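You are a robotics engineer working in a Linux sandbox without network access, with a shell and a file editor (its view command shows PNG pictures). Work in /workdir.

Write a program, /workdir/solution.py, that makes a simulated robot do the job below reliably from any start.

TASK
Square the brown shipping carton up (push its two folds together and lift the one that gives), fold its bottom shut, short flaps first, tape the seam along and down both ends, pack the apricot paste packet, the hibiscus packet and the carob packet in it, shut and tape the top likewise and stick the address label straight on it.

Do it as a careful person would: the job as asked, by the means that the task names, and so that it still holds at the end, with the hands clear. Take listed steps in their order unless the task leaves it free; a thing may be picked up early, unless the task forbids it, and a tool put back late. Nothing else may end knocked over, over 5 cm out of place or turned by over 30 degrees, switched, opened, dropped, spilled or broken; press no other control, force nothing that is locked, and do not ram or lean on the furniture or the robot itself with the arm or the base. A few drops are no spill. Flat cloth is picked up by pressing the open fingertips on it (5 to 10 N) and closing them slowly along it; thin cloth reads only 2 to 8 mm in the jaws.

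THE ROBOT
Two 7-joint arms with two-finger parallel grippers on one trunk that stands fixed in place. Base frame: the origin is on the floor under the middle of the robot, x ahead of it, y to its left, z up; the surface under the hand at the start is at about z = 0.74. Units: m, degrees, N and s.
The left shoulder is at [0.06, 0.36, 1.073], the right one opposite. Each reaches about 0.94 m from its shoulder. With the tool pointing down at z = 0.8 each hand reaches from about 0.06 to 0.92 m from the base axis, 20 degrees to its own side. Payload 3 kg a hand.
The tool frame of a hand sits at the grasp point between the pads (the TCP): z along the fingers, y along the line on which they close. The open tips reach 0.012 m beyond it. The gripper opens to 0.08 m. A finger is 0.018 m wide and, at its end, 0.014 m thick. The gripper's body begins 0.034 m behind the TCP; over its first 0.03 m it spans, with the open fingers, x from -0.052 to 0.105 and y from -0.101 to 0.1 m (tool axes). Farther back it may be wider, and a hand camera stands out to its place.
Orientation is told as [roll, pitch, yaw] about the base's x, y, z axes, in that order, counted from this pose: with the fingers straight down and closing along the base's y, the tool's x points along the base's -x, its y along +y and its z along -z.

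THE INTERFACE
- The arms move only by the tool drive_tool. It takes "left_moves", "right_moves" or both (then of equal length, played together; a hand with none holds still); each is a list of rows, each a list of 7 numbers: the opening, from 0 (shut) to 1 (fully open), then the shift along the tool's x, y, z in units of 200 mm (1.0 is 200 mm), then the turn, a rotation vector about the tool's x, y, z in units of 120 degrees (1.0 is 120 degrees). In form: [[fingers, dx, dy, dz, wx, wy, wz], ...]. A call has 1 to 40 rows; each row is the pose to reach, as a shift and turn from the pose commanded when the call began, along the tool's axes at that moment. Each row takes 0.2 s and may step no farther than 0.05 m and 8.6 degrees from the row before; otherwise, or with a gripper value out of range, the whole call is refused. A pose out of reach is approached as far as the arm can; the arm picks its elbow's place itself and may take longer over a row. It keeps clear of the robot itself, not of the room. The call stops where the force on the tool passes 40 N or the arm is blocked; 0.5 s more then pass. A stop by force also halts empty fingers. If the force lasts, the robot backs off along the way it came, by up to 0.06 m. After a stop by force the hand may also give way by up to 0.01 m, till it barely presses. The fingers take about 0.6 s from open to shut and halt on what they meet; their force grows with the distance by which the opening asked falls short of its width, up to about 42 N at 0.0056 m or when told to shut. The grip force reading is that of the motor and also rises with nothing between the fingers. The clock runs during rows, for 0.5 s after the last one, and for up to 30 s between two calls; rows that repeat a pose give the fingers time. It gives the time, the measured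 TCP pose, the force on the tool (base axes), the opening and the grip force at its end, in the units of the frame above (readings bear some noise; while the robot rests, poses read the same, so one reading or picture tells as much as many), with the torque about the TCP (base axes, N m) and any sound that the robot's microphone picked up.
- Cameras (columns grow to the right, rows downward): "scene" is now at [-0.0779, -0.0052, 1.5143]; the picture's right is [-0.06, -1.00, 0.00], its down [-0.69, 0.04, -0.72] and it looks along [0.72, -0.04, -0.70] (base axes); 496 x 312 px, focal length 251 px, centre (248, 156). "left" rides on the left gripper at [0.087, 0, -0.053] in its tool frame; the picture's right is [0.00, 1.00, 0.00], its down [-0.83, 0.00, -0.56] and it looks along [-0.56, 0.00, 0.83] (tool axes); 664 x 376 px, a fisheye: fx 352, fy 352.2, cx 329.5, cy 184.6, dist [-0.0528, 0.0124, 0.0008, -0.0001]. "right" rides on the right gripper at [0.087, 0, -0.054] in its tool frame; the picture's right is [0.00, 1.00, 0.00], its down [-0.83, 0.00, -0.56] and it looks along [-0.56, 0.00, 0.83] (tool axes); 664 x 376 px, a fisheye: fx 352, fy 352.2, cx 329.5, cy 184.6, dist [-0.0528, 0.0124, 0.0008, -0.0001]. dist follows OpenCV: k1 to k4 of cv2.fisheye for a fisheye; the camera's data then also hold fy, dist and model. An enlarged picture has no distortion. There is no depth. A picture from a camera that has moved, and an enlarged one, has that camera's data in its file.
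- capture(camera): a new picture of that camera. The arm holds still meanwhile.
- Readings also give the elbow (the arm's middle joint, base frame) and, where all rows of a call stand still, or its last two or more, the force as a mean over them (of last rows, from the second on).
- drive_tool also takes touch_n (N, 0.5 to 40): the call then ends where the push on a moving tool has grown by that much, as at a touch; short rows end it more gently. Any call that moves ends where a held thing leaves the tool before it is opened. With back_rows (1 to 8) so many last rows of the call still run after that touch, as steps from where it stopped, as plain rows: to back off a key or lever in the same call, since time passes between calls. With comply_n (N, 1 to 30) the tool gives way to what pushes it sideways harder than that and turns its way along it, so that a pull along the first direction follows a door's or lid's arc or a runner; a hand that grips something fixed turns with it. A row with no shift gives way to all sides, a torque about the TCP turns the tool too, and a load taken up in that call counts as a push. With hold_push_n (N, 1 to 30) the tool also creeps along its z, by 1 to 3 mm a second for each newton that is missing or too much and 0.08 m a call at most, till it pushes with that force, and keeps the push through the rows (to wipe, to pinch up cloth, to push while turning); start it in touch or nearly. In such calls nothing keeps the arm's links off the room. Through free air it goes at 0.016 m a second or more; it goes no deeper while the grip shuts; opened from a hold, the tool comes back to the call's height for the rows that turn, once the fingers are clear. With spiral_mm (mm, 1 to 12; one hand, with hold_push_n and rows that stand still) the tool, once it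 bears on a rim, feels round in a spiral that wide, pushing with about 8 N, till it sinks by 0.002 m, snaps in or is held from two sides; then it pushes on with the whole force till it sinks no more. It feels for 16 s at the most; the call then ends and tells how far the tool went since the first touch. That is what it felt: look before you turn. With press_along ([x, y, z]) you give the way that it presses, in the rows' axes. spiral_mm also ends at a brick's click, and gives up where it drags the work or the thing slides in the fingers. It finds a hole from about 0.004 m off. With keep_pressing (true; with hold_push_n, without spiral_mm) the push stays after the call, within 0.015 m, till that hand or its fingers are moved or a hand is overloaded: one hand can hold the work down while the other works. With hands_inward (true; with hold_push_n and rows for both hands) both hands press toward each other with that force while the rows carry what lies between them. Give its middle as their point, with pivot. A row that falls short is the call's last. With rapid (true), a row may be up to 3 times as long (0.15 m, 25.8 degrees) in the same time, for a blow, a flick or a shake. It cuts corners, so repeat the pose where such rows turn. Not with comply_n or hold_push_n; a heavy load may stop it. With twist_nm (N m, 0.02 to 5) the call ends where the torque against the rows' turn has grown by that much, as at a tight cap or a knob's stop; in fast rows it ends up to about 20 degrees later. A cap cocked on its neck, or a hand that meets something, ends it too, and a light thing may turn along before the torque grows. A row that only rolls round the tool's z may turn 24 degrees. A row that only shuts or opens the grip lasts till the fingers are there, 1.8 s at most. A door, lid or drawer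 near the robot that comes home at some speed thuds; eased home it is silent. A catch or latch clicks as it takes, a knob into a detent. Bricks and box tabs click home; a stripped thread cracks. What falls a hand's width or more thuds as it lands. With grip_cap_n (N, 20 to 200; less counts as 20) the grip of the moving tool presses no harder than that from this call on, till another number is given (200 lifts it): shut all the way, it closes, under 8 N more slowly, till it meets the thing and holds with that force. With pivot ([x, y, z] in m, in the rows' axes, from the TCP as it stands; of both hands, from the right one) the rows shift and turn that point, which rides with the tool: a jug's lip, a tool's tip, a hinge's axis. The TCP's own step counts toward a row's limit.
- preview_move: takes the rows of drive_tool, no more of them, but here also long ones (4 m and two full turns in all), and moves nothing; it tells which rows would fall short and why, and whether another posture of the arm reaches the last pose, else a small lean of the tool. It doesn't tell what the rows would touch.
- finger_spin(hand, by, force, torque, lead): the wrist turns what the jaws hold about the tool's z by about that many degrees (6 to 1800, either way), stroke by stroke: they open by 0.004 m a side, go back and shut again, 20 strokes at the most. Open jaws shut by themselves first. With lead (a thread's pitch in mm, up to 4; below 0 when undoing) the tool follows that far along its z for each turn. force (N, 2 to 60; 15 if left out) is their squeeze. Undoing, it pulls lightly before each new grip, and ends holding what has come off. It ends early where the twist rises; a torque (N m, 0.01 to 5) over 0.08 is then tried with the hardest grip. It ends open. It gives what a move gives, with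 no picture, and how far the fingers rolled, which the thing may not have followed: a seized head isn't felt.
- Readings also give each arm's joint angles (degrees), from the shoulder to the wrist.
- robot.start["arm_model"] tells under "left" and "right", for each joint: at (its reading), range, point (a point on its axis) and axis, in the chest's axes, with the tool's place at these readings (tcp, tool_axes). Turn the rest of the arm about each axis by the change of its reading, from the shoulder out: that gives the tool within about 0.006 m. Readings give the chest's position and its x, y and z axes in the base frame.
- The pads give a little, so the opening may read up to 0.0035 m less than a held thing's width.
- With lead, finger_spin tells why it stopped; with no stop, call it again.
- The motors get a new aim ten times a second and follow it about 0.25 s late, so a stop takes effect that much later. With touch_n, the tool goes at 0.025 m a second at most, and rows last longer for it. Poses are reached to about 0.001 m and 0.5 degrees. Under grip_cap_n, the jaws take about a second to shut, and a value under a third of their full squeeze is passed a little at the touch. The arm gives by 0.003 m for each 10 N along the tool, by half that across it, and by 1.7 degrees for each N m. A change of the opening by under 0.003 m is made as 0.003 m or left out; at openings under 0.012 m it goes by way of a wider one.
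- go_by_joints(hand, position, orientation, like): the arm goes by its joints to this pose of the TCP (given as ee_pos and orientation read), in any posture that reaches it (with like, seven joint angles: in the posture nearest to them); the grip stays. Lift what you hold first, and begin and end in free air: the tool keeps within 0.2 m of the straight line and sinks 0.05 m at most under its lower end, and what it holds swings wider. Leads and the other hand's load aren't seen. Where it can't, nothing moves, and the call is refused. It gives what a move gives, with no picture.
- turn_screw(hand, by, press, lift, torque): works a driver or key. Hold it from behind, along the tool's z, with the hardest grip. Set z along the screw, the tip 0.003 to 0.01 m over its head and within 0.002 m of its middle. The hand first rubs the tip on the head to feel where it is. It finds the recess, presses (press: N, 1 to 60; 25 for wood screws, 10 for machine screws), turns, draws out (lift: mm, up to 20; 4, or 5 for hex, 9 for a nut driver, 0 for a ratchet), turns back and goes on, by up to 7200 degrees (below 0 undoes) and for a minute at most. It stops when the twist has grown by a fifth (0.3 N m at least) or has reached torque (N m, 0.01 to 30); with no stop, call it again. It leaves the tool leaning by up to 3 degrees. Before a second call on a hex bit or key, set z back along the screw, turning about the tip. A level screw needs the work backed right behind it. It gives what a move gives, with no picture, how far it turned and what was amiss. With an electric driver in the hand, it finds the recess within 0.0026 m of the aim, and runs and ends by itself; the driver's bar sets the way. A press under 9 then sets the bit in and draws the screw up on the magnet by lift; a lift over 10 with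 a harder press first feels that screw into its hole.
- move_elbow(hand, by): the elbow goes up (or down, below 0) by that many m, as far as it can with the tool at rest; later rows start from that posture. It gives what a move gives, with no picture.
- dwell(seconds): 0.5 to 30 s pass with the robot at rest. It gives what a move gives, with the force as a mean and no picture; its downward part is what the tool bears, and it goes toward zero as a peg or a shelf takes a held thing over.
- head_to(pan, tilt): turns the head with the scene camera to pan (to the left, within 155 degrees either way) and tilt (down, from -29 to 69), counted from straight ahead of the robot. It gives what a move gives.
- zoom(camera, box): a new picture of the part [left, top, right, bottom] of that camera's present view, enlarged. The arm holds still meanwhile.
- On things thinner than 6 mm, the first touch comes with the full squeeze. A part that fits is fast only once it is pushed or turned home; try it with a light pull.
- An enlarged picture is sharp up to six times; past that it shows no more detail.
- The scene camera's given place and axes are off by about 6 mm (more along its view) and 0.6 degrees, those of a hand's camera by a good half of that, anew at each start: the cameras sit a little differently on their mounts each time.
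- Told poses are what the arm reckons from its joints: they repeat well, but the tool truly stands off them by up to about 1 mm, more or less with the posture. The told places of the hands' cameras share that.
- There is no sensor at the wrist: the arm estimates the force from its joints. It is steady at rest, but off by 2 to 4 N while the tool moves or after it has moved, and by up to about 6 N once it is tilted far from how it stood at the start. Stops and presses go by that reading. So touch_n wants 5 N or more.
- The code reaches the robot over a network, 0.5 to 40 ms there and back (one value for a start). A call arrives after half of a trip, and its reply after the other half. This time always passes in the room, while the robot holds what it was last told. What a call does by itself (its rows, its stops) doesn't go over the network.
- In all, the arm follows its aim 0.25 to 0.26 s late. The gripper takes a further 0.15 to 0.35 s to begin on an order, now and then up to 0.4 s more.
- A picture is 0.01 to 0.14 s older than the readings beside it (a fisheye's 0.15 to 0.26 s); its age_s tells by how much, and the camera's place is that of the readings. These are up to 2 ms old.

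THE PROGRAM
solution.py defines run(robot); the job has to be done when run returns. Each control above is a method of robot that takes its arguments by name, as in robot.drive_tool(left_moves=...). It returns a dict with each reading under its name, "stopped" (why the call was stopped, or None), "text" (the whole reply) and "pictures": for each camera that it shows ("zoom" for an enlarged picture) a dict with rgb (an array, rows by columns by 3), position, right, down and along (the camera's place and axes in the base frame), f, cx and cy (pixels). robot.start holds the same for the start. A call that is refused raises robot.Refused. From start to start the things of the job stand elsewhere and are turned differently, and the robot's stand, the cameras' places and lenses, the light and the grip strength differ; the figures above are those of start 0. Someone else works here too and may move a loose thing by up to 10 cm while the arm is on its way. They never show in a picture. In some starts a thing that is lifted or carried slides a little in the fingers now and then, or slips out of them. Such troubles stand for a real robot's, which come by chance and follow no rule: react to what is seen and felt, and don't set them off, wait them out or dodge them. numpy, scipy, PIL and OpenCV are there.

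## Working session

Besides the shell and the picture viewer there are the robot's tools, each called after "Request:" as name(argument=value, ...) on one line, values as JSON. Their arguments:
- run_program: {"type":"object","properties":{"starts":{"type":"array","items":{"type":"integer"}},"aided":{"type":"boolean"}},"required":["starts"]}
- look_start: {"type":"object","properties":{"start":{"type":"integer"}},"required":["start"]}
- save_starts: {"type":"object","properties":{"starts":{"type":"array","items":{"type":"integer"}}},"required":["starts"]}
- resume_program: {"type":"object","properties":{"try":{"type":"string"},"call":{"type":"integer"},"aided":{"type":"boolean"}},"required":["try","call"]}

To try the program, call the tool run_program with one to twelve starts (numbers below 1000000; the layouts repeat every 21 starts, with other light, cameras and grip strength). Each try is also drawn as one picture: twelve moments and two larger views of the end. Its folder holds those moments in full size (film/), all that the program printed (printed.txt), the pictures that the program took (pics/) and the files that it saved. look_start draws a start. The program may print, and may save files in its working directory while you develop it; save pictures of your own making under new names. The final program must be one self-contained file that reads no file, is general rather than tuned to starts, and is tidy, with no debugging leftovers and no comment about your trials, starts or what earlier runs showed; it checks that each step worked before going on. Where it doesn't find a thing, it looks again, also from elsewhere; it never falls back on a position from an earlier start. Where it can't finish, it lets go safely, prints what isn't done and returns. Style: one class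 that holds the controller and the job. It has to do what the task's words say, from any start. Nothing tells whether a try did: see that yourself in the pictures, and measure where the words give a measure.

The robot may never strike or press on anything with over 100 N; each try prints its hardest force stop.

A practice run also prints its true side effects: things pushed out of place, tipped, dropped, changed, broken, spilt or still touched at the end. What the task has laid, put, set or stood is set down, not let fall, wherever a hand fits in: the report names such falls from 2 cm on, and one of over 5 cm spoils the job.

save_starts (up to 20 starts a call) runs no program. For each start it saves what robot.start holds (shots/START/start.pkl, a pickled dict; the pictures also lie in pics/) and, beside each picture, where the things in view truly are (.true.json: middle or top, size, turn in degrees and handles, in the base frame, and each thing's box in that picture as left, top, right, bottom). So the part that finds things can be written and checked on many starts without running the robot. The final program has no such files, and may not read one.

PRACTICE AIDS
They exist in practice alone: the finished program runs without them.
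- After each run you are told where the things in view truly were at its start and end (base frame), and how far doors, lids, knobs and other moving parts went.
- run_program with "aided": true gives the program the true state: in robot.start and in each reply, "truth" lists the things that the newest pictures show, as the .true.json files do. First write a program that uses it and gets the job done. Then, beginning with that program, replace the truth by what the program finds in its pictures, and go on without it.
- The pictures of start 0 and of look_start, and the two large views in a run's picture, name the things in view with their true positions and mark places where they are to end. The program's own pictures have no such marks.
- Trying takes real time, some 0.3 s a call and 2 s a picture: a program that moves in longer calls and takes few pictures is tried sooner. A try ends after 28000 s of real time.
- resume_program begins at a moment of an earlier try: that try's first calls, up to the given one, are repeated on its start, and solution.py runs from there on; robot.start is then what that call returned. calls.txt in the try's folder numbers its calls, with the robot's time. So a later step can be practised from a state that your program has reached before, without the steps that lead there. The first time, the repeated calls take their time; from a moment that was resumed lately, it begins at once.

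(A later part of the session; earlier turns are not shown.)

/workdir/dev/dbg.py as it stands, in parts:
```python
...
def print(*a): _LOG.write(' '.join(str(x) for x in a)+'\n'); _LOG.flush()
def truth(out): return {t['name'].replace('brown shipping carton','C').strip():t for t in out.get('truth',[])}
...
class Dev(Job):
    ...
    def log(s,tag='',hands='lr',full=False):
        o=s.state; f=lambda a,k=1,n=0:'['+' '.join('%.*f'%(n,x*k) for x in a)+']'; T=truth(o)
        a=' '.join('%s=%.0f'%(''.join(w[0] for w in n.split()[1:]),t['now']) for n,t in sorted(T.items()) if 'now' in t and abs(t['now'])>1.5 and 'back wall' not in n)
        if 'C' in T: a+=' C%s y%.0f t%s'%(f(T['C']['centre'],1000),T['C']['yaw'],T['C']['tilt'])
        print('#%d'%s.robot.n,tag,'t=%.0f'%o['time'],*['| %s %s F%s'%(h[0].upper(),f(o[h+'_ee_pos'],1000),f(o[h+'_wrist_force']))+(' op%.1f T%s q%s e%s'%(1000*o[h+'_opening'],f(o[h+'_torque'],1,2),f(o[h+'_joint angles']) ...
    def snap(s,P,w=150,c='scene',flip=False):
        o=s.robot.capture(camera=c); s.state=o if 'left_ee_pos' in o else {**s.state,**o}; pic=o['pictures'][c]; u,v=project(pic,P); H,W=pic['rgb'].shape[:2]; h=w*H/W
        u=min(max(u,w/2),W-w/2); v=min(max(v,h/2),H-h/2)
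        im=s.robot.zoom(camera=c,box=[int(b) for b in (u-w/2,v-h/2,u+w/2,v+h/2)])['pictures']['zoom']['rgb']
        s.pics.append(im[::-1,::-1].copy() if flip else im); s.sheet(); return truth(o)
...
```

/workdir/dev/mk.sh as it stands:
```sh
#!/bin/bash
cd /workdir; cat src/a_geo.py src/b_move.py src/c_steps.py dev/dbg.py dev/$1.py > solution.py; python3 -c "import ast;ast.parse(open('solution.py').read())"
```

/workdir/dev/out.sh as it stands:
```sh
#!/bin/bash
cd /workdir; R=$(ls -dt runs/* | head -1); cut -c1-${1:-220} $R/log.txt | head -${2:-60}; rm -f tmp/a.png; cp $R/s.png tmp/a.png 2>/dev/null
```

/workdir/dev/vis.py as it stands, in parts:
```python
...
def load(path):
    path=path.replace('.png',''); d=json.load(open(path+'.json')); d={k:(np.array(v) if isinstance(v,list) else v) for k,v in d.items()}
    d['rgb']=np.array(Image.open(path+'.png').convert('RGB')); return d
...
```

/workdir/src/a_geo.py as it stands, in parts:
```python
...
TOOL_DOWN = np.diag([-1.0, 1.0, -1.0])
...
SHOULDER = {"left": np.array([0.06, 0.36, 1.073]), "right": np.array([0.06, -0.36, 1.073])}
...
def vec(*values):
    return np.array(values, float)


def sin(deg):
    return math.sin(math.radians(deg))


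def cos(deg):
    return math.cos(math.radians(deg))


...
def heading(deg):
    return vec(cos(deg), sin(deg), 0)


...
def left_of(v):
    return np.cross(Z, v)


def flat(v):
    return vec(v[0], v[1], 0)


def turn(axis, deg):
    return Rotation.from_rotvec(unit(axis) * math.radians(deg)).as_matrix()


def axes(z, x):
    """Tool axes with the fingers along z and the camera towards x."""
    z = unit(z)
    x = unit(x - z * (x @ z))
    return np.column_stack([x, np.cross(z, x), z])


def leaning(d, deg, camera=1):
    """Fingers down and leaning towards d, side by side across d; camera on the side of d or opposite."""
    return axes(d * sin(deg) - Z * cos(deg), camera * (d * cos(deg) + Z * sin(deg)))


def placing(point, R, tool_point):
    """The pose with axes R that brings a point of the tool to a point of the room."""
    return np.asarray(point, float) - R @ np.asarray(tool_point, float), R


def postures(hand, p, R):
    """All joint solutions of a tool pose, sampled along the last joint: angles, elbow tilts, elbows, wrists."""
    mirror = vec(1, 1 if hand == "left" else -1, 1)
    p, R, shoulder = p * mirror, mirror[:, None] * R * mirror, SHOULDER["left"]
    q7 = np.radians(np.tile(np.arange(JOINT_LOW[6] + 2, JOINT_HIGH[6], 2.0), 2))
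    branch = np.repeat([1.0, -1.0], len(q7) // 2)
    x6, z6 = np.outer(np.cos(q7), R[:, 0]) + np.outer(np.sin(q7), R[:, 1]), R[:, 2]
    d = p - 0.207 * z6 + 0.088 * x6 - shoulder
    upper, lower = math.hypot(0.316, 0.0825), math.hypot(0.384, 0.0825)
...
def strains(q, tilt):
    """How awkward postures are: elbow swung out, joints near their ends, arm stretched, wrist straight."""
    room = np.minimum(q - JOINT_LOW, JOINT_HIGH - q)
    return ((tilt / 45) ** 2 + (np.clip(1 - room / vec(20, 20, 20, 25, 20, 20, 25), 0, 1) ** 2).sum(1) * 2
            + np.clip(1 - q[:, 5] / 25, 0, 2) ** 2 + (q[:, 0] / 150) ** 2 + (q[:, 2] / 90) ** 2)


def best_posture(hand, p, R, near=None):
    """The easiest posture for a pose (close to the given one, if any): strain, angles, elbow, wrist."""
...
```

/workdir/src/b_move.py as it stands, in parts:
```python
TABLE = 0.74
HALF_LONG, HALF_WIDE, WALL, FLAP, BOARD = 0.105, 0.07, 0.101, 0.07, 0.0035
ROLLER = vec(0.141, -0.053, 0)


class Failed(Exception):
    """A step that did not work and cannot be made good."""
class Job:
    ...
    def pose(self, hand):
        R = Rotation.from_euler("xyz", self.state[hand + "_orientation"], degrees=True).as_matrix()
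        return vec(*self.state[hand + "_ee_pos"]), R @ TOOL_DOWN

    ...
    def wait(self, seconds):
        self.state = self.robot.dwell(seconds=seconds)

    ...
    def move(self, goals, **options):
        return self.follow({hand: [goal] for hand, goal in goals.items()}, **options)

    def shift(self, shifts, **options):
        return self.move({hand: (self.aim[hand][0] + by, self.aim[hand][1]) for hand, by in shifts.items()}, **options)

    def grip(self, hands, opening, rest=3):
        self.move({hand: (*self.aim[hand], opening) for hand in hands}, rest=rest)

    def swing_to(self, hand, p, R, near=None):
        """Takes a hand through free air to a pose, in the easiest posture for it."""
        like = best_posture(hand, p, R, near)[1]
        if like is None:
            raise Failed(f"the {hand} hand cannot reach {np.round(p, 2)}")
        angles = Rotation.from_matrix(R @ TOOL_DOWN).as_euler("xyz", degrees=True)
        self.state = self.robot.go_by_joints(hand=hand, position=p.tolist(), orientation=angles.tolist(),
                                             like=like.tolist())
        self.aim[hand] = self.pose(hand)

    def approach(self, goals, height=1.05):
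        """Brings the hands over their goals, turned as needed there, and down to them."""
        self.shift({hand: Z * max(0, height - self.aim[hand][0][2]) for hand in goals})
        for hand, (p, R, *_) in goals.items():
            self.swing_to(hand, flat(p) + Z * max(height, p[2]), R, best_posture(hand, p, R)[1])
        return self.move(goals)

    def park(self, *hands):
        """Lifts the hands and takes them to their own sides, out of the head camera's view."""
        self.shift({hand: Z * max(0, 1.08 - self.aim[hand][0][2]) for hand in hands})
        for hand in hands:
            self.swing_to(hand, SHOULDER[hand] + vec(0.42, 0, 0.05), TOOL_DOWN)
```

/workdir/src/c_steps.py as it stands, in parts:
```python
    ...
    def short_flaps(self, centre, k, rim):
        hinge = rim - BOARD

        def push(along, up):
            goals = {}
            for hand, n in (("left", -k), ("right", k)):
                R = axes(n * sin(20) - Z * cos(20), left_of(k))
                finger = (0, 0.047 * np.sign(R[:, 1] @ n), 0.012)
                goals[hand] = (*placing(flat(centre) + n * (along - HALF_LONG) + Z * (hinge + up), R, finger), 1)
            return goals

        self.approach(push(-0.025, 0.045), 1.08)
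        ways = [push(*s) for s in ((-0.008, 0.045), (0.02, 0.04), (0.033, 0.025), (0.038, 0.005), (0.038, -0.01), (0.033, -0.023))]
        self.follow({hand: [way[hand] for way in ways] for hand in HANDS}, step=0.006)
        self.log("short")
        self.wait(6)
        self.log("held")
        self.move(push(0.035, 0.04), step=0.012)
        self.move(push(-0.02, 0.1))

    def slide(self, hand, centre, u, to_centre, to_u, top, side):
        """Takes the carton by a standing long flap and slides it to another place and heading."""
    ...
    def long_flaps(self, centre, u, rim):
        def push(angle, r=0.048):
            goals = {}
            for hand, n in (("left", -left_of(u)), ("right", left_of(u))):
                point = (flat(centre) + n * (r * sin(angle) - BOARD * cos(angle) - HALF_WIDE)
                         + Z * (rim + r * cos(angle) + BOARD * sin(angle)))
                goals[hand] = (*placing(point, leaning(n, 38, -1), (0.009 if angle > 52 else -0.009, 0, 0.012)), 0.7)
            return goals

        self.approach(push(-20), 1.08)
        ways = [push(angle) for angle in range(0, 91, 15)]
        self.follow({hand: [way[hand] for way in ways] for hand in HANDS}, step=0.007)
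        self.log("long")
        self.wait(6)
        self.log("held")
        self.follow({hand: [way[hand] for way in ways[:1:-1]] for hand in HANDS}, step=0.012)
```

```bash
cd /workdir && cat > dev/t7.py <<'EOF'
exec(open('/workdir/src/a_geo.py').read())
t=heading(25); C=vec(0.68,-0.03,0.74)
for top in (0.108,0.175):
  for rot,lean,cam in ((0,0,1),(0,0,-1),(30,15,1),(45,25,1),(60,35,1)):
    d=turn(Z,rot)@t
    p,R=placing(C+0.08*t+top*Z,leaning(d,lean,cam),(0,0,0.012))
    Q,tilt,e,w=postures('right',p,R); s=strains(Q,tilt)
    print(top,rot,lean,cam)
    for k in range(0,len(Q),max(1,len(Q)//8)):
        f=lambda x:np.round([(x-C)@t,(x-C)@left_of(t),x[2]-0.74-top],2)
        print('   ',Q[k].round(),round(tilt[k]),round(s[k],1),'e',f(e[k]),'w',f(w[k]))
EOF
python3 dev/t7.py | head -48
```

```text
0.108 0 0 1
    [  57.   78.  -67.   53.   67.   79. -197.] 65 3.3 e [-0.39  0.07  0.26] w [-0.    0.03  0.22]
    [  51.   69.  -47.   55.   46.   72. -193.] 43 1.6 e [-0.39  0.05  0.29] w [-0.01  0.02  0.22]
    [  45.   64.  -33.   56.   32.   68. -189.] 30 0.7 e [-0.39  0.03  0.3 ] w [-0.01  0.01  0.22]
    [  39.   61.  -21.   57.   20.   65. -185.] 18 0.3 e [-0.39  0.01  0.31] w [-0.01  0.01  0.22]
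    [  33.   60.  -10.   57.   10.   64. -181.] 9 0.1 e [-0.39 -0.01  0.31] w [-0.01  0.    0.22]
    [  27.   59.    1.   57.   -1.   64. -177.] 1 0.0 e [-0.39 -0.02  0.32] w [-0.01 -0.    0.22]
    [  21.   60.   12.   57.  -11.   64. -173.] 10 0.1 e [-0.39 -0.04  0.31] w [-0.01 -0.01  0.22]
    [  15.   62.   23.   57.  -22.   66. -169.] 20 0.3 e [-0.39 -0.06  0.31] w [-0.01 -0.02  0.22]
    [   9.   65.   35.   56.  -34.   68. -165.] 31 0.6 e [-0.39 -0.08  0.3 ] w [-0.01 -0.02  0.22]
    [   3.   70.   49.   55.  -49.   72. -161.] 46 1.3 e [-0.39 -0.09  0.28] w [-0.   -0.03  0.22]
    [  -2.   81.   72.   53.  -71.   81. -157.] 69 3.0 e [-0.38 -0.11  0.25] w [-0.   -0.03  0.22]
0.108 0 0 -1
    [ 57.  78. -67.  53.  67.  79. -17.] 65 2.8 e [-0.39  0.07  0.26] w [-0.    0.03  0.22]
    [ 51.  69. -47.  55.  46.  72. -13.] 43 1.3 e [-0.39  0.05  0.29] w [-0.01  0.02  0.22]
    [ 45.  64. -33.  56.  32.  68.  -9.] 30 0.7 e [-0.39  0.03  0.3 ] w [-0.01  0.01  0.22]
    [ 39.  61. -21.  57.  20.  65.  -5.] 18 0.3 e [-0.39  0.01  0.31] w [-0.01  0.01  0.22]
    [ 33.  60. -10.  57.  10.  64.  -1.] 9 0.1 e [-0.39 -0.01  0.31] w [-0.01  0.    0.22]
    [27. 59.  1. 57. -1. 64.  3.] 1 0.0 e [-0.39 -0.02  0.32] w [-0.01 -0.    0.22]
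    [ 21.  60.  12.  57. -11.  64.   7.] 10 0.1 e [-0.39 -0.04  0.31] w [-0.01 -0.01  0.22]
    [ 15.  62.  23.  57. -22.  66.  11.] 20 0.3 e [-0.39 -0.06  0.31] w [-0.01 -0.02  0.22]
    [  9.  65.  35.  56. -34.  68.  15.] 31 0.6 e [-0.39 -0.08  0.3 ] w [-0.01 -0.02  0.22]
    [  3.  70.  49.  55. -49.  72.  19.] 46 1.3 e [-0.39 -0.09  0.28] w [-0.   -0.03  0.22]
    [ -2.  81.  72.  53. -71.  81.  23.] 69 3.0 e [-0.38 -0.11  0.25] w [-0.   -0.03  0.22]
0.108 30 15 1
    [  15.   51.   15.   79.   -6.   39. -207.] 12 1.8 e [-0.41 -0.07  0.36] w [-0.05 -0.03  0.19]
    [  13.   52.   18.   79.  -10.   39. -205.] 14 1.6 e [-0.41 -0.07  0.36] w [-0.05 -0.03  0.19]
    [  10.   52.   22.   78.  -14.   39. -203.] 17 1.4 e [-0.41 -0.08  0.36] w [-0.05 -0.04  0.19]
    [   8.   53.   25.   78.  -18.   40. -201.] 20 1.2 e [-0.41 -0.09  0.36] w [-0.05 -0.04  0.19]
    [   6.   54.   28.   78.  -22.   40. -199.] 22 1.1 e [-0.41 -0.1   0.35] w [-0.05 -0.04  0.19]
    [   3.   55.   31.   78.  -26.   41. -197.] 25 1.0 e [-0.41 -0.11  0.35] w [-0.05 -0.05  0.19]
    [   1.   57.   35.   77.  -30.   42. -195.] 29 0.9 e [-0.41 -0.12  0.34] w [-0.05 -0.05  0.19]
    [  -1.   58.   39.   77.  -35.   43. -193.] 32 0.9 e [-0.41 -0.12  0.34] w [-0.05 -0.05  0.19]
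    [  -4.   60.   42.   77.  -39.   45. -191.] 36 1.0 e [-0.41 -0.13  0.33] w [-0.05 -0.06  0.19]
    [  -6.   62.   47.   76.  -44.   47. -189.] 40 1.1 e [-0.41 -0.14  0.32] w [-0.05 -0.06  0.19]
    [  -8.   65.   51.   76.  -50.   49. -187.] 45 1.3 e [-0.41 -0.15  0.31] w [-0.05 -0.06  0.19]
    [ -11.   68.   56.   75.  -56.   51. -185.] 51 1.7 e [-0.41 -0.16  0.3 ] w [-0.05 -0.06  0.19]
    [ -13.   72.   63.   75.  -63.   55. -183.] 58 2.1 e [-0.41 -0.17  0.29] w [-0.04 -0.07  0.19]
    [ -16.   79.   71.   74.  -73.   61. -181.] 68 3.0 e [-0.41 -0.18  0.26] w [-0.04 -0.07  0.19]
0.108 45 25 1
    [ 69.  82. -78.  78. 105.  75.  97.] 76 3.9 e [-0.42  0.12  0.25] w [-0.05 -0.01  0.19]
    [-109.  -97.   87.   79.  122.   87.  101.] 97 7.9 e [-0.42  0.13  0.19] w [-0.06 -0.02  0.19]
    [ -16.   70.   59.   80.  -51.   42. -205.] 54 3.3 e [-0.42 -0.19  0.29] w [-0.06 -0.09  0.16]
    [ -20.   78.   68.   79.  -64.   48. -201.] 65 3.6 e [-0.42 -0.21  0.26] w [-0.06 -0.1   0.16]
    [ 57.  60. -46.  78.  75.  54.  97.] 39 1.2 e [-0.41  0.07  0.33] w [-0.05 -0.01  0.19]
    [ 46.  53. -28.  79.  58.  45. 101.] 22 0.6 e [-0.41  0.03  0.36] w [-0.06 -0.02  0.19]
    [ 38.  50. -16.  80.  47.  40. 105.] 12 0.6 e [-0.41  0.    0.37] w [-0.06 -0.02  0.19]
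    [ 31.  49.  -7.  81.  38.  37. 109.] 5 0.8 e [-0.41 -0.02  0.37] w [-0.06 -0.02  0.19]Exception ignored on flushing sys.stdout:
BrokenPipeError: [Errno 32] Broken pipe
```

```bash
cd /workdir && python3 - <<'EOF'
import re
s=open('src/c_steps.py').read()
s=s.replace("(0.038, -0.01), (0.033, -0.023))]","(0.038, -0.01), (0.034, -0.022), (0.026, -0.027))]").replace('''        self.log("short")
        self.wait(6)''','''        self.log("short")
        self.wait(10)''').replace('''        self.log("long")
        self.wait(6)''','''        self.log("long")
        self.wait(10)''')
s+='''
    # ---------------------------------------------------------------- the tape gun

    def take_gun(self, origin, a):
        b = left_of(a)
        R = axes(-Z * cos(GUN_TILT) + a * sin(GUN_TILT), -a)
        p = origin + GRIP[0] * a + GRIP[1] * b + GRIP[2] * Z
        R = turn(a, 10) @ R
        self.approach({"left": (p - 0.07 * R[:, 2], R, 0.7)}, 0.98)
        self.move({"left": (p, R)}, step=0.015)
        self.grip(["left"], 0, 5)
        self.log("gun", "l", True)
        self.shift({"left": 0.05 * Z - 0.01 * b}, step=0.01)
        self.shift({"left": 0.25 * Z - 0.15 * b})

    def gun_pose(self, roller, t, lean):
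        a, b = -Z * cos(lean) - t * sin(lean), -t * cos(lean) + Z * sin(lean)
        G = np.column_stack([a, b, np.cross(a, b)])
        return roller + G @ (GRIP - ROLLER), axes(-G[:, 2] * cos(GUN_TILT) + a * sin(GUN_TILT), -a)
'''
open('src/c_steps.py','w').write(s)
s=open('src/b_move.py').read()
s=s.replace("ROLLER = vec(0.141, -0.053, 0)\n","ROLLER, GRIP, GUN_TILT = vec(0.141, -0.053, 0), vec(-0.058, -0.016, 0.007), -10\n")
open('src/b_move.py','w').write(s)
EOF
cat > dev/f2.py <<'EOF'
def run(robot):
    j=Dev(robot); j.robot.n=48; T=truth(robot.capture(camera='scene'))
    c=flat(T['C']['centre']); u=heading(T['C']['yaw']); c=c+left_of(u)*(HALF_WIDE+BOARD/2)
    rim=TABLE+FLAP+WALL
    j.short_flaps(c,-u,rim); T=j.snap(c+rim*Z); j.log('short done')
    t=heading(25); to=vec(0.68,-0.03,0); n=left_of(t)
    j.shift({'right':vec(-0.05,-0.15,0.05)})
    j.slide('left',c,-u,to,t,rim+FLAP,1); T=j.snap(c+rim*Z); j.log('slid')
    j.long_flaps(to,t,rim); j.shift({'left':0.08*Z+0.05*n,'right':0.08*Z-0.05*n}); T=j.snap(c+rim*Z); j.log('long done')
    j.park('right','left'); T=truth(robot.capture(camera='scene')); print(T.get('red tape gun'))
    T=T['red tape gun']; j.take_gun(vec(*T['centre'][:2],0.769),heading(T['yaw'])); j.log('has gun','l',True)
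    top=rim+BOARD
    j.swing_to('left',*j.gun_pose(to-0.16*t+(top+0.06)*Z,t,0)); j.log('over','l',True); T=j.snap(c+(rim+0.05)*Z,200); print(T.get('red tape gun'))
EOF
dev/mk.sh f2; python3 -c "
exec(open('src/a_geo.py').read())
a=heading(-90); print(turn(a,10)@-Z, left_of(a))"
```

```text
[ 1.73648178e-01  1.06328842e-17 -9.84807753e-01] [ 1.000000e+00  6.123234e-17 -0.000000e+00]
```

Request:
resume_program(try="021_start0", call=48, aided=true)

```text
start 0: the program crashed; ended at 174 s after 36 calls; force stops 0; side effects: none; picture: runs/022_start0/film.png
truly, at the start (base frame, m): brown shipping carton middle [0.688, 0.038, 0.742], turned -85.0 degrees; apricot paste packet middle [0.73, 0.441, 0.759], turned -1.0 degrees; brown shipping carton inside top [0.643, 0.034, 0.813], turned -85.0 degrees; hibiscus packet middle [0.729, 0.356, 0.764], turned -1.0 degrees; carob packet middle [0.727, 0.271, 0.762], turned -1.0 degrees; address label middle [0.637, -0.451, 0.815], turned -73.0 degrees; brown shipping carton back wall middle [0.7, -0.102, 0.751], turned to 178.0 degrees (shut 90.0, open 0.0); brown shipping carton back bottom flap middle [0.614, -0.109, 0.751], turned to 0.0 degrees (shut 90.0, open 0.0); brown shipping carton back top flap middle [0.786, -0.094, 0.751], turned to 0.0 degrees (shut 90.0, open 0.0); packet tray middle [0.729, 0.356, 0.746], turned -91.0 degrees; brown shipping carton front bottom flap middle [0.602, 0.03, 0.742], turned to 0.0 degrees (shut 90.0, open 0.0); brown shipping carton left wall middle [0.685, 0.073, 0.748], turned to 2.0 degrees (shut 90.0, open 0.0); brown shipping carton front top flap middle [0.774, 0.045, 0.742], turned to 0.0 degrees (shut 90.0, open 0.0); brown shipping carton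 left bottom flap middle [0.603, 0.066, 0.748], turned to 0.0 degrees (shut 90.0, open 0.0); label feeder middle [0.662, -0.443, 0.777], turned -73.0 degrees; brown shipping carton left top flap middle [0.767, 0.08, 0.748], turned to 0.0 degrees (shut 90.0, open 0.0)
truly, at the end (base frame, m): brown shipping carton middle [0.649, 0.038, 0.861], turned -155.0 degrees; apricot paste packet middle [0.73, 0.441, 0.759], turned -1.0 degrees; brown shipping carton inside top [0.679, -0.027, 0.906], turned -155.0 degrees; hibiscus packet middle [0.729, 0.356, 0.764], turned -1.0 degrees; carob packet middle [0.727, 0.271, 0.762], turned -1.0 degrees; address label middle [0.637, -0.451, 0.815], turned -73.0 degrees; brown shipping carton right bottom flap middle [0.613, -0.058, 0.91], turned to 87.9 degrees (shut 90.0, open 0.0); label feeder middle [0.662, -0.443, 0.777], turned -73.0 degrees; brown shipping carton right wall middle [0.58, -0.073, 0.861], turned to 88.5 degrees (shut 90.0, open 0.0); brown shipping carton back bottom flap middle [0.694, -0.069, 0.935], turned to 49.8 degrees (shut 90.0, open 0.0); brown shipping carton front bottom flap middle [0.66, 0.013, 0.935], turned to 50.1 degrees (shut 90.0, open 0.0); brown shipping carton back wall middle [0.706, -0.094, 0.861], turned to 91.5 degrees (shut 90.0, open 0.0)
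truly, parts that move: brown shipping carton back wall turns from 90 (shut) to 0 (open) degrees: 178 at the start, 45 to 178 on the way, 91.5 at the end; brown shipping carton back bottom flap turns from 90 (shut) to 0 (open) degrees: 0 at the start, 0 to 85.4 on the way, 49.8 at the end; brown shipping carton back top flap turns from 90 (shut) to 0 (open) degrees: 0 at the start, -0.2 to 0.4 on the way, 0.4 at the end; brown shipping carton front bottom flap turns from 90 (shut) to 0 (open) degrees: 0 at the start, 0 to 85.9 on the way, 50.1 at the end; brown shipping carton left wall turns from 90 (shut) to 0 (open) degrees: 2 at the start, 2 to 135 on the way, 88.5 at the end; brown shipping carton front top flap turns from 90 (shut) to 0 (open) degrees: 0 at the start, 0 to 2 on the way, 1.8 at the end; brown shipping carton left bottom flap turns from 90 (shut) to 0 (open) degrees: 0 at the start, 0 to 146.2 on the way, 88.3 at the end; brown shipping carton left top flap turns from 90 (shut) to 0 (open) degrees: 0 at the start, 0 to 0 on the way, -0 at the end
Traceback (most recent call last):
  File "solution.py", line 403, in run
    T=T['red tape gun']; j.take_gun(vec(*T['centre'][:2],0.769),heading(T['yaw'])); j.log('has gun','l',True)
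      ~^^^^^^^^^^^^^^^^
KeyError: 'red tape gun'
```

```bash
cd /workdir && dev/out.sh; tail -4 runs/022_start0/calls.txt; python3 -c "
import json,glob
for f in glob.glob('shots/0/pics/*.true.json'):
    for t in json.load(open(f))['things']:
        if 'gun' in t['name']: print(f,t)
"
```

```text
#53 short t=111 | L [663 97 876] F[1 -4 3] | R [684 -154 876] F[-0 3 1] | lbf=146 lw=90 rbf=142 rw=90 C[602 -35 861] y-85 t90
#54 held t=121 | L [663 97 876] F[1 -4 3] | R [684 -154 876] F[-0 2 1] | lbf=146 lw=90 rbf=143 rw=90 C[602 -35 861] y-85 t90
#58 short done t=124 | L [659 144 1002] F[2 -0 -0] | R [689 -201 1002] F[0 -1 -2] | lbf=88 lw=90 rbf=86 rw=90 C[602 -36 861] y-85 t90
#64 pinched t=134 | L [602 -35 970] F[-1 0 0] | R [639 -352 1052] F[-1 -0 -1] | lbf=88 lw=90 rbf=86 rw=90 C[602 -36 861] y-85 t90
#69 slid t=141 | L [650 35 1029] F[-1 1 -0] | R [640 -352 1052] F[0 -1 -1] | lbf=88 lw=89 rbf=86 rw=89 C[649 35 861] y-155 t90
#74 long t=153 | L [671 -9 933] F[0 6 6] | R [690 -53 933] F[1 -5 6] | bbf=85 fbf=85 ftf=2 lbf=89 lw=89 rbf=89 rw=89 C[649 38 861] y-155 t90
#75 held t=164 | L [671 -9 932] F[1 5 4] | R [690 -52 932] F[1 -4 5] | bbf=85 fbf=86 ftf=2 lbf=90 lw=89 rbf=90 rw=89 C[649 38 861] y-155 t90
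#79 long done t=167 | L [632 73 1039] F[2 1 -0] | R [728 -134 1037] F[-0 0 -1] | bbf=50 fbf=50 ftf=2 lbf=88 lw=88 rbf=88 rw=88 C[649 38 861] y-155 t90
None
81 168.4 s drive_tool
82 171.7 s go_by_joints
83 174.2 s go_by_joints
84 174.2 s capture
```

View /workdir/tmp/a.png

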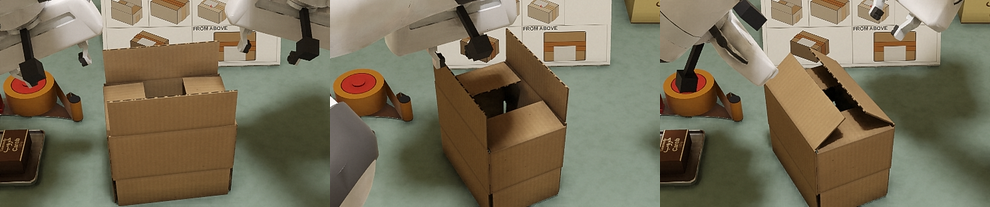

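```bash
cd /workdir && cat > dev/f3.py <<'EOF'
def run(robot):
    j=Dev(robot); j.robot.n=84
    t=heading(25); to=vec(0.679,-0.027,0); n=left_of(t); rim=TABLE+FLAP+WALL; top=rim+BOARD
    j.move({'left':(vec(0.78,0.3,0.98),turn(vec(0,1,0),-10)@TOOL_DOWN)})
    T=truth(robot.capture(camera='left')); print(T.get('red tape gun'))
    T=T['red tape gun']; j.take_gun(vec(*T['centre'][:2],0.769),heading(T['yaw'])); j.log('has gun','l',True)
    j.swing_to('left',*j.gun_pose(to-0.16*t+(top+0.06)*Z,t,0)); j.log('over','l',True); T=j.snap(to+(rim+0.05)*Z,200); print(T.get('red tape gun'))
    j.move({'left':j.gun_pose(to-0.145*t+(top-0.052)*Z,t,0)},step=0.02); j.log('at wall','l',True)
    R=leaning(turn(Z,50)@t,38,1)
    hold=lambda h:(*placing(to+0.058*t+(top+h)*Z,R,(-0.009,0,0.012)),1)
    j.move({'right':(vec(0.62,-0.3,1.1),j.aim['right'][1])})
    j.swing_to('right',hold(0.08)[0]-0.08*n,R); j.log('r','r',True); j.move({'right':hold(0.06)}); j.snap(to+(rim+0.05)*Z,200)
    j.move({'right':hold(-0.002)},step=0.006); j.log('holds','lr',True); j.snap(to+(rim+0.05)*Z,200); j.snap(to-0.11*t+(rim)*Z,80)
    j.snap(to-0.1*t+rim*Z,300,'right'); j.snap(to-0.1*t+rim*Z,300,'left')
EOF
dev/mk.sh f3
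```

```text
(no output)
```

Request:
resume_program(try="022_start0", call=84, aided=true)

```text
start 0: the program crashed; ended at 190 s after 10 calls; force stops 0; side effects: parcel gun is still touched; picture: runs/023_start0/film.png
truly, at the start (base frame, m): brown shipping carton middle [0.688, 0.038, 0.742], turned -85.0 degrees; apricot paste packet middle [0.73, 0.441, 0.759], turned -1.0 degrees; brown shipping carton inside top [0.643, 0.034, 0.813], turned -85.0 degrees; hibiscus packet middle [0.729, 0.356, 0.764], turned -1.0 degrees; carob packet middle [0.727, 0.271, 0.762], turned -1.0 degrees; address label middle [0.637, -0.451, 0.815], turned -73.0 degrees; brown shipping carton back wall middle [0.7, -0.102, 0.751], turned to 178.0 degrees (shut 90.0, open 0.0); brown shipping carton back bottom flap middle [0.614, -0.109, 0.751], turned to 0.0 degrees (shut 90.0, open 0.0); brown shipping carton back top flap middle [0.786, -0.094, 0.751], turned to 0.0 degrees (shut 90.0, open 0.0); packet tray middle [0.729, 0.356, 0.746], turned -91.0 degrees; brown shipping carton front bottom flap middle [0.602, 0.03, 0.742], turned to 0.0 degrees (shut 90.0, open 0.0); brown shipping carton left wall middle [0.685, 0.073, 0.748], turned to 2.0 degrees (shut 90.0, open 0.0); brown shipping carton front top flap middle [0.774, 0.045, 0.742], turned to 0.0 degrees (shut 90.0, open 0.0); brown shipping carton left bottom flap middle [0.603, 0.066, 0.748], turned to 0.0 degrees (shut 90.0, open 0.0); label feeder middle [0.662, -0.443, 0.777], turned -73.0 degrees; brown shipping carton left top flap middle [0.767, 0.08, 0.748], turned to 0.0 degrees (shut 90.0, open 0.0)
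truly, at the end (base frame, m): brown shipping carton middle [0.649, 0.038, 0.861], turned -155.0 degrees; apricot paste packet middle [0.73, 0.441, 0.759], turned -1.0 degrees; hibiscus packet middle [0.729, 0.356, 0.764], turned -1.0 degrees; carob packet middle [0.727, 0.271, 0.762], turned -1.0 degrees; address label middle [0.637, -0.451, 0.815], turned -73.0 degrees; red tape gun middle [0.739, 0.301, 1.073], turned -91.0 degrees; packet tray middle [0.729, 0.356, 0.746], turned -91.0 degrees; brown shipping carton front bottom flap middle [0.661, 0.014, 0.935], turned to 49.8 degrees (shut 90.0, open 0.0); brown shipping carton right bottom flap middle [0.613, -0.059, 0.909], turned to 88.2 degrees (shut 90.0, open 0.0); brown shipping carton left bottom flap middle [0.742, 0.003, 0.909], turned to 88.3 degrees (shut 90.0, open 0.0); label feeder middle [0.662, -0.443, 0.777], turned -73.0 degrees; brown shipping carton right wall middle [0.581, -0.073, 0.861], turned to 88.2 degrees (shut 90.0, open 0.0); brown shipping carton left wall middle [0.775, 0.017, 0.861], turned to 88.2 degrees (shut 90.0, open 0.0); brown shipping carton back bottom flap middle [0.694, -0.069, 0.935], turned to 50.1 degrees (shut 90.0, open 0.0); brown shipping carton back wall middle [0.706, -0.094, 0.861], turned to 91.8 degrees (shut 90.0, open 0.0); brown shipping carton front top flap middle [0.65, 0.037, 0.775], turned to 1.8 degrees (shut 90.0, open 0.0)
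truly, parts that move: brown shipping carton back wall turns from 90 (shut) to 0 (open) degrees: 178 at the start, 90.2 to 178 on the way, 91.8 at the end; brown shipping carton back bottom flap turns from 90 (shut) to 0 (open) degrees: 0 at the start, 0 to 86 on the way, 50.1 at the end; brown shipping carton back top flap turns from 90 (shut) to 0 (open) degrees: 0 at the start, 0 to 0 on the way, 0 at the end; brown shipping carton front bottom flap turns from 90 (shut) to 0 (open) degrees: 0 at the start, -0.1 to 85.4 on the way, 49.8 at the end; brown shipping carton left wall turns from 90 (shut) to 0 (open) degrees: 2 at the start, 2 to 89.8 on the way, 88.2 at the end; brown shipping carton front top flap turns from 90 (shut) to 0 (open) degrees: 0 at the start, 0 to 1.8 on the way, 1.8 at the end; brown shipping carton left bottom flap turns from 90 (shut) to 0 (open) degrees: 0 at the start, 0 to 146.2 on the way, 88.3 at the end; brown shipping carton left top flap turns from 90 (shut) to 0 (open) degrees: 0 at the start, 0 to 0 on the way, -0 at the end
Traceback (most recent call last):
  File "solution.py", line 399, in run
    j.swing_to('left',*j.gun_pose(to-0.16*t+(top+0.06)*Z,t,0)); j.log('over','l',True); T=j.snap(to+(rim+0.05)*Z,200); print(T.get('red tape gun'))
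    ~~~~~~~~~~^^^^^^^^^^^^^^^^^^^^^^^^^^^^^^^^^^^^^^^^^^^^^^^^
  File "solution.py", line 205, in swing_to
    self.state = self.robot.go_by_joints(hand=hand, position=p.tolist(), orientation=angles.tolist(),
                 ~~~~~~~~~~~~~~~~~~~~~~~^^^^^^^^^^^^^^^^^^^^^^^^^^^^^^^^^^^^^^^^^^^^^^^^^^^^^^^^^^^^^
  File "solution.py", line 371, in f
    s.n+=1; out=getattr(s.r,name)(**kw)
                ~~~~~~~~~~~~~~~~~^^^^^^
Refused: it found no way there; nothing moved
```

```bash
cd /workdir && dev/out.sh 330; tail -1 runs/023_start0/calls.txt
```

```text
{'name': 'red tape gun', 'centre': [0.897, 0.298, 0.769], 'size': [0.307, 0.125, 0.058], 'yaw': -91.0, 'tilt': 0, 'foot_top_z': [0.74, 0.798], 'handles': [[0.883, 0.392, 0.769]]}
#90 gun t=186 | L [881 355 777] F[1 -1 2] op21.9 T[0.05 -0.02 -0.16] q[2 74 0 46 -13 52 -81] e[39 35 108] | ftf=2 lbf=88 lw=88 rbf=88 rw=88 C[649 38 861] y-155 t90
#92 has gun t=190 | L [722 358 1076] F[1 1 -3] op21.9 T[0.26 0.09 -0.25] q[3 14 -1 101 -12 55 -81] e[22 35 136] | bbf=50 fbf=50 lbf=88 lw=88 rbf=88 rw=88 C[649 38 861] y-155 t90
93 190.1 s drive_tool
```

View /workdir/tmp/a.png

```text
The path /workdir/tmp/a.png does not exist. Please provide a valid path.
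```

```bash
cd /workdir && sed -n 1,60p dev/kin.py; cat > dev/t8.py <<'EOF'
exec(open('/workdir/src/a_geo.py').read()+open('/workdir/src/b_move.py').read()+open('/workdir/src/c_steps.py').read())
t=heading(25); to=vec(0.679,-0.027,0); top=0.9145
for s,h,l in ((-0.16,0.06,0),(-0.145,-0.052,0),(-0.12,0,0),(0,0.0125,10),(0.12,0,45)):
    p,R=Job.gun_pose(None,to+s*t+(top+h)*Z,t,l); c,q,e,w=best_posture('left',p,R); print(p.round(2),round(c,2),q.round(),e.round(2),w.round(2))
EOF
python3 dev/t8.py
```

```text
def _rod(a,t):
    K=np.array([[0,-a[2],a[1]],[a[2],0,-a[0]],[-a[1],a[0],0]]); return np.eye(3)+math.sin(t)*K+(1-math.cos(t))*K@K
class Kin:
    def __init__(s,start,h):
        m=start['arm_model'][h]; c=np.array(start['chest position'])
        s.at=np.array(m['at']); s.lo,s.hi=np.array(m['range']).T
        s.pt=np.array(m['point'])+c; s.ax=np.array(m['axis']); s.ax/=np.linalg.norm(s.ax,axis=1)[:,None]
        s.tcp=np.array(m['tcp'])+c; s.R=Rot.from_matrix(np.array(m['tool_axes']).T).as_matrix()
    def chain(s,q):
        R=np.eye(3); t=np.zeros(3); P=[];A=[]
        for i in range(7):
            p=R@s.pt[i]+t; a=R@s.ax[i]; P.append(p);A.append(a)
            M=_rod(a,math.radians(q[i]-s.at[i])); R=M@R; t=M@(t-p)+p
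        return R@s.tcp+t,R@s.R,np.array(P),np.array(A)
    def ik(s,p,R,q,rest=None,it=60,margin=3):
        q=np.array(q,float); lo=s.lo+margin; hi=s.hi-margin; lo=lo.copy(); lo[3]=max(lo[3],30)
        for k in range(it):
            x,M,P,A=s.chain(q)
            e=np.r_[p-x,0.3*Rot.from_matrix(R@M.T).as_rotvec()]
            J=np.vstack([np.cross(A,x-P).T,0.3*A.T])
            g=np.zeros(7)
            if k<it-8:
                u=(2*q-s.lo-s.hi)/(s.hi-s.lo); g=-0.25*u**5
                if rest is not None: g=g+0.2*np.radians(rest-q)
            free=np.ones(7)
            for _ in range(3):
                Jf=J*free; Ji=Jf.T@np.linalg.inv(Jf@Jf.T+2e-5*np.eye(6))
                d=Ji@e+(g*free-Ji@(Jf@g)); d=np.degrees(d); d*=min(1,15/max(abs(d).max(),1e-9))
                hit=((q<=lo)&(d<0))|((q>=hi)&(d>0))
                if not hit.any(): break
                free[hit]=0
            q=np.clip(q+d,lo,hi)
        x,M,_,_=s.chain(q)
        return q,np.linalg.norm(p-x)+0.3*np.linalg.norm(Rot.from_matrix(R@M.T).as_rotvec())
[ 0.5  -0.1   1.17] 0.3 [ 33.  -2.   9. 131. 151.  53.  23.] [0.11 0.31 1.39] [0.37 0.08 1.22]
[ 0.51 -0.1   1.06] 0.29 [ 14.  11.  25. 133. 150.  65.  13.] [0.18 0.29 1.37] [0.4  0.09 1.11]
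[ 0.53 -0.09  1.11] 0.12 [ 27.   6.  10. 130. 148.  61.  21.] [0.16 0.3  1.38] [0.41 0.1  1.16]
[ 0.67 -0.02  1.13] 0.02 [ 21.  17.   3. 113. 134.  61.  43.] [0.22 0.29 1.35] [0.53 0.15 1.17]
[0.89 0.08 1.08] 0.01 [ 10.  50.   4.  68. 119.  55.  95.] [0.35 0.31 1.22] [0.72 0.22 1.11]
```

```bash
cd /workdir && python3 - <<'EOF'
s=open('src/a_geo.py').read()
s=s.replace('''def postures(hand, p, R):''','''def forward(hand, q):
    """The tool pose at the given joint angles."""
    mirror, y = vec(1, 1 if hand == "left" else -1, 1), vec(0, 1, 0)
    upper = turn(Z, -q[0]) @ turn(y, q[1]) @ turn(Z, -q[2])
    lower = upper @ turn(y, q[3])
    wrist = lower @ turn(Z, -q[4]) @ turn(y, q[5])
    p = SHOULDER["left"] + upper @ vec(0.0825, 0, 0.316) + lower @ vec(-0.0825, 0, 0.384) + wrist @ vec(-0.088, 0, 0.207)
    return p * mirror, mirror[:, None] * (wrist @ turn(Z, -q[6])) * mirror


def postures(hand, p, R):''')
open('src/a_geo.py','w').write(s)
s=open('src/b_move.py').read()
a=s.index("        like = best_posture(hand, p, R, near)[1]"); b=s.index("    def approach")
s=s[:a]+'''        start, goal = vec(*self.state[hand + "_joint angles"]), best_posture(hand, p, R, near)[1]
        if goal is None:
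            raise Failed(f"the {hand} hand cannot reach {np.round(p, 2)}")
        parts, low = 1 + int(abs(goal - start)[:6].max() / 70), min(p[2], self.aim[hand][0][2])
        for k in range(1, parts + 1):
            like = start + (goal - start) * k / parts
            via, turned = (p, R) if k == parts else forward(hand, like)
            angles = Rotation.from_matrix(turned @ TOOL_DOWN).as_euler("xyz", degrees=True)
            self.state = self.robot.go_by_joints(hand=hand, position=[via[0], via[1], max(via[2], low)],
                                                 orientation=angles.tolist(), like=like.tolist())
            self.aim[hand] = self.pose(hand)

'''+s[b:]
open('src/b_move.py','w').write(s)
EOF
cat >> dev/t8.py <<'EOF'
print(forward('left',q)[0]-p, abs(forward('left',q)[1]-R).max())
c,q,e,w=best_posture('right',vec(0.7,-0.1,0.9),leaning(heading(70),30)); print(forward('right',q)[0], abs(forward('right',q)[1]-leaning(heading(70),30)).max())
q0=vec(3,14,-1,101,-12,55,-81); q1=vec(33,-2,9,131,151,53,23)
for f in np.linspace(0,1,7):
    p,R=forward('left',q0+(q1-q0)*f); print(p.round(2), (p-0.2*R[:,0]).round(2))
EOF
python3 dev/t8.py | tail -9
python3 - <<'EOF'
s=open('/workdir/dev/f3.py').read()
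a=s.index("    j.move({'left':(vec(0.78"); b=s.index("    j.swing_to('left'")
s=s[:a]+"    j.jaws['left']=0; j.move({'left':(vec(0.68,0.25,1.2),j.aim['left'][1])})\n"+s[b:]
open('/workdir/dev/f3.py','w').write(s.replace('n=84','n=93'))
EOF
dev/mk.sh f3
```

```text
[ 0.00000000e+00 -5.55111512e-17 -2.22044605e-16] 4.440892098500626e-16
[ 0.7 -0.1  0.9] 6.56105581903967e-16
[0.72 0.36 1.09] [0.73 0.16 1.05]
[0.69 0.23 1.07] [0.77 0.06 1.13]
[0.64 0.12 1.08] [0.8  0.02 1.17]
[0.6  0.03 1.11] [0.8  0.01 1.14]
[ 0.56 -0.04  1.14] [ 0.74 -0.01  1.07]
[ 0.53 -0.09  1.16] [ 0.64 -0.06  1.  ]
[ 0.5  -0.11  1.17] [ 0.51 -0.14  0.97]
```

Request:
resume_program(try="023_start0", call=93, aided=true)

```text
start 0: the program ran to its end; ended at 210 s after 21 calls; force stops 0; side effects: parcel back bottom is still touched; parcel front bottom is still touched; parcel gun is still touched; picture: runs/024_start0/film.png
truly, at the start (base frame, m): brown shipping carton middle [0.688, 0.038, 0.742], turned -85.0 degrees; apricot paste packet middle [0.73, 0.441, 0.759], turned -1.0 degrees; brown shipping carton inside top [0.643, 0.034, 0.813], turned -85.0 degrees; hibiscus packet middle [0.729, 0.356, 0.764], turned -1.0 degrees; carob packet middle [0.727, 0.271, 0.762], turned -1.0 degrees; address label middle [0.637, -0.451, 0.815], turned -73.0 degrees; brown shipping carton back wall middle [0.7, -0.102, 0.751], turned to 178.0 degrees (shut 90.0, open 0.0); brown shipping carton back bottom flap middle [0.614, -0.109, 0.751], turned to 0.0 degrees (shut 90.0, open 0.0); brown shipping carton back top flap middle [0.786, -0.094, 0.751], turned to 0.0 degrees (shut 90.0, open 0.0); packet tray middle [0.729, 0.356, 0.746], turned -91.0 degrees;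 brown shipping carton front bottom flap middle [0.602, 0.03, 0.742], turned to 0.0 degrees (shut 90.0, open 0.0); brown shipping carton left wall middle [0.685, 0.073, 0.748], turned to 2.0 degrees (shut 90.0, open 0.0); brown shipping carton front top flap middle [0.774, 0.045, 0.742], turned to 0.0 degrees (shut 90.0, open 0.0); brown shipping carton left bottom flap middle [0.603, 0.066, 0.748], turned to 0.0 degrees (shut 90.0, open 0.0); label feeder middle [0.662, -0.443, 0.777], turned -73.0 degrees; brown shipping carton left top flap middle [0.767, 0.08, 0.748], turned to 0.0 degrees (shut 90.0, open 0.0)
truly, at the end (base frame, m): brown shipping carton middle [0.651, 0.035, 0.861], turned -155.0 degrees; apricot paste packet middle [0.73, 0.441, 0.759], turned -1.0 degrees; brown shipping carton inside top [0.681, -0.03, 0.906], turned -155.0 degrees; hibiscus packet middle [0.729, 0.356, 0.764], turned -1.0 degrees; carob packet middle [0.727, 0.271, 0.762], turned -1.0 degrees; address label middle [0.637, -0.451, 0.815], turned -73.0 degrees; brown shipping carton left bottom flap middle [0.744, -0.001, 0.909], turned to 89.4 degrees (shut 90.0, open 0.0); brown shipping carton front bottom flap middle [0.666, 0.003, 0.916], turned to 83.0 degrees (shut 90.0, open 0.0); brown shipping carton back bottom flap middle [0.693, -0.065, 0.916], turned to 84.3 degrees (shut 90.0, open 0.0); red tape gun middle [0.497, -0.112, 1.005], turned 157.0 degrees; brown shipping carton left wall middle [0.776, 0.013, 0.861], turned to 88.1 degrees (shut 90.0, open 0.0); brown shipping carton back wall middle [0.707, -0.098, 0.861], turned to 91.9 degrees (shut 90.0, open 0.0); brown shipping carton front top flap middle [0.651, 0.035, 0.775], turned to -0.8 degrees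 (shut 90.0, open 0.0); brown shipping carton right wall middle [0.582, -0.076, 0.861], turned to 88.1 degrees (shut 90.0, open 0.0); brown shipping carton right top flap middle [0.582, -0.076, 0.779], turned to -0.0 degrees (shut 90.0, open 0.0); parcel leaflet middle [1.114, -0.104, 0.873], turned -91.0 degrees
truly, parts that move: brown shipping carton back wall turns from 90 (shut) to 0 (open) degrees: 178 at the start, 91.8 to 178 on the way, 91.9 at the end; brown shipping carton back bottom flap turns from 90 (shut) to 0 (open) degrees: 0 at the start, 0 to 84.3 on the way, 84.3 at the end; brown shipping carton back top flap turns from 90 (shut) to 0 (open) degrees: 0 at the start, 0 to 0.7 on the way, 0.7 at the end; brown shipping carton front bottom flap turns from 90 (shut) to 0 (open) degrees: 0 at the start, 0 to 83 on the way, 83 at the end; brown shipping carton left wall turns from 90 (shut) to 0 (open) degrees: 2 at the start, 2 to 88.2 on the way, 88.1 at the end; brown shipping carton front top flap turns from 90 (shut) to 0 (open) degrees: 0 at the start, -0.8 to 1.8 on the way, -0.8 at the end; brown shipping carton left bottom flap turns from 90 (shut) to 0 (open) degrees: 0 at the start, 0 to 89.4 on the way, 89.4 at the end; brown shipping carton left top flap turns from 90 (shut) to 0 (open) degrees: 0 at the start, 0 to 0 on the way, -0 at the end
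```

```bash
cd /workdir && dev/out.sh 330; tail -1 runs/024_start0/calls.txt
```

```text
#97 over t=199 | L [498 -103 1173] F[2 2 -6] op21.9 T[-0.06 0.06 -0.62] q[21 -2 21 131 151 54 23] e[11 31 139] | bbf=50 fbf=50 lbf=88 lw=88 rbf=88 rw=88 C[649 38 861] y-155 t90
{'name': 'red tape gun', 'centre': [0.485, -0.117, 1.116], 'size': [0.307, 0.125, 0.058], 'yaw': 85.0, 'tilt': 89, 'foot_top_z': [0.962, 1.271], 'handles': [[0.501, -0.11, 1.21]]}
#100 at wall t=201 | L [510 -98 1062] F[3 2 -6] op21.9 T[0.04 -0.08 -0.60] q[20 11 20 133 151 66 14] e[18 29 137] | bbf=50 fbf=50 ftf=2 lbf=88 rbf=88 rw=88 C[649 38 861] y-155 t90
#102 r t=205 | R [766 -75 1009] F[-0 -0 -2] op56.0 T[0.32 -0.17 -0.10] q[12 33 6 88 41 45 96] e[29 -30 129] | bbf=50 fbf=50 lbf=88 lw=88 rbf=88 rw=88 C[649 38 861] y-155 t90
#106 holds t=209 | L [510 -98 1061] F[1 2 -5] op21.9 T[0.07 0.12 -0.51] q[20 11 20 133 151 66 14] e[18 29 137] | R [732 -2 934] F[-1 0 10] op79.9 T[0.45 0.16 0.14] q[17 38 10 92 46 33 93] e[30 -27 127] | bbf=84 fbf=83 lbf=89 lw=88 rbf=90 rw=88 C[651 35 861] y-155 t90
114 209.8 s zoom
```

View /workdir/tmp/a.png

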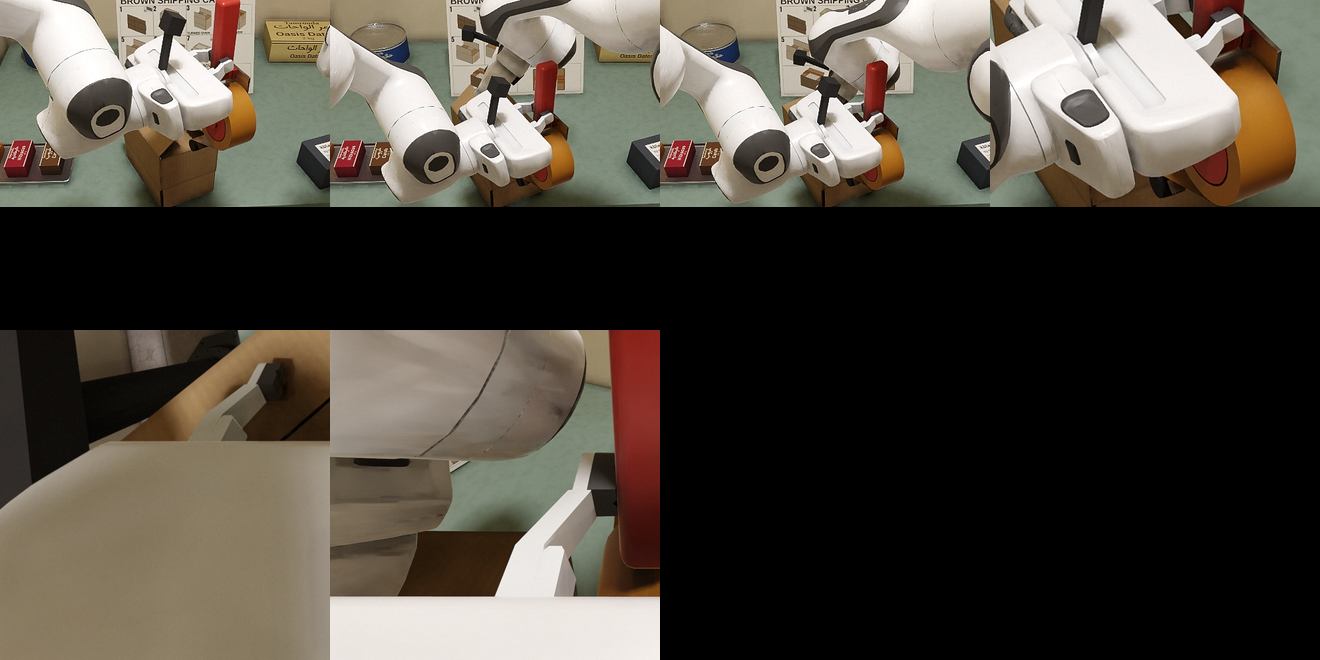

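```bash
cd /workdir && ls runs/024_start0/film; python3 -c "
from PIL import Image
im=Image.open('runs/024_start0/film.png'); print(im.size)"
```

```text
00_174s.png
01_185s.png
02_185s.png
03_197s.png
04_199s.png
05_199s.png
06_206s.png
07_206s.png
08_209s.png
09_209s.png
10_209s.png
11_210s.png
(1280, 1000)
```

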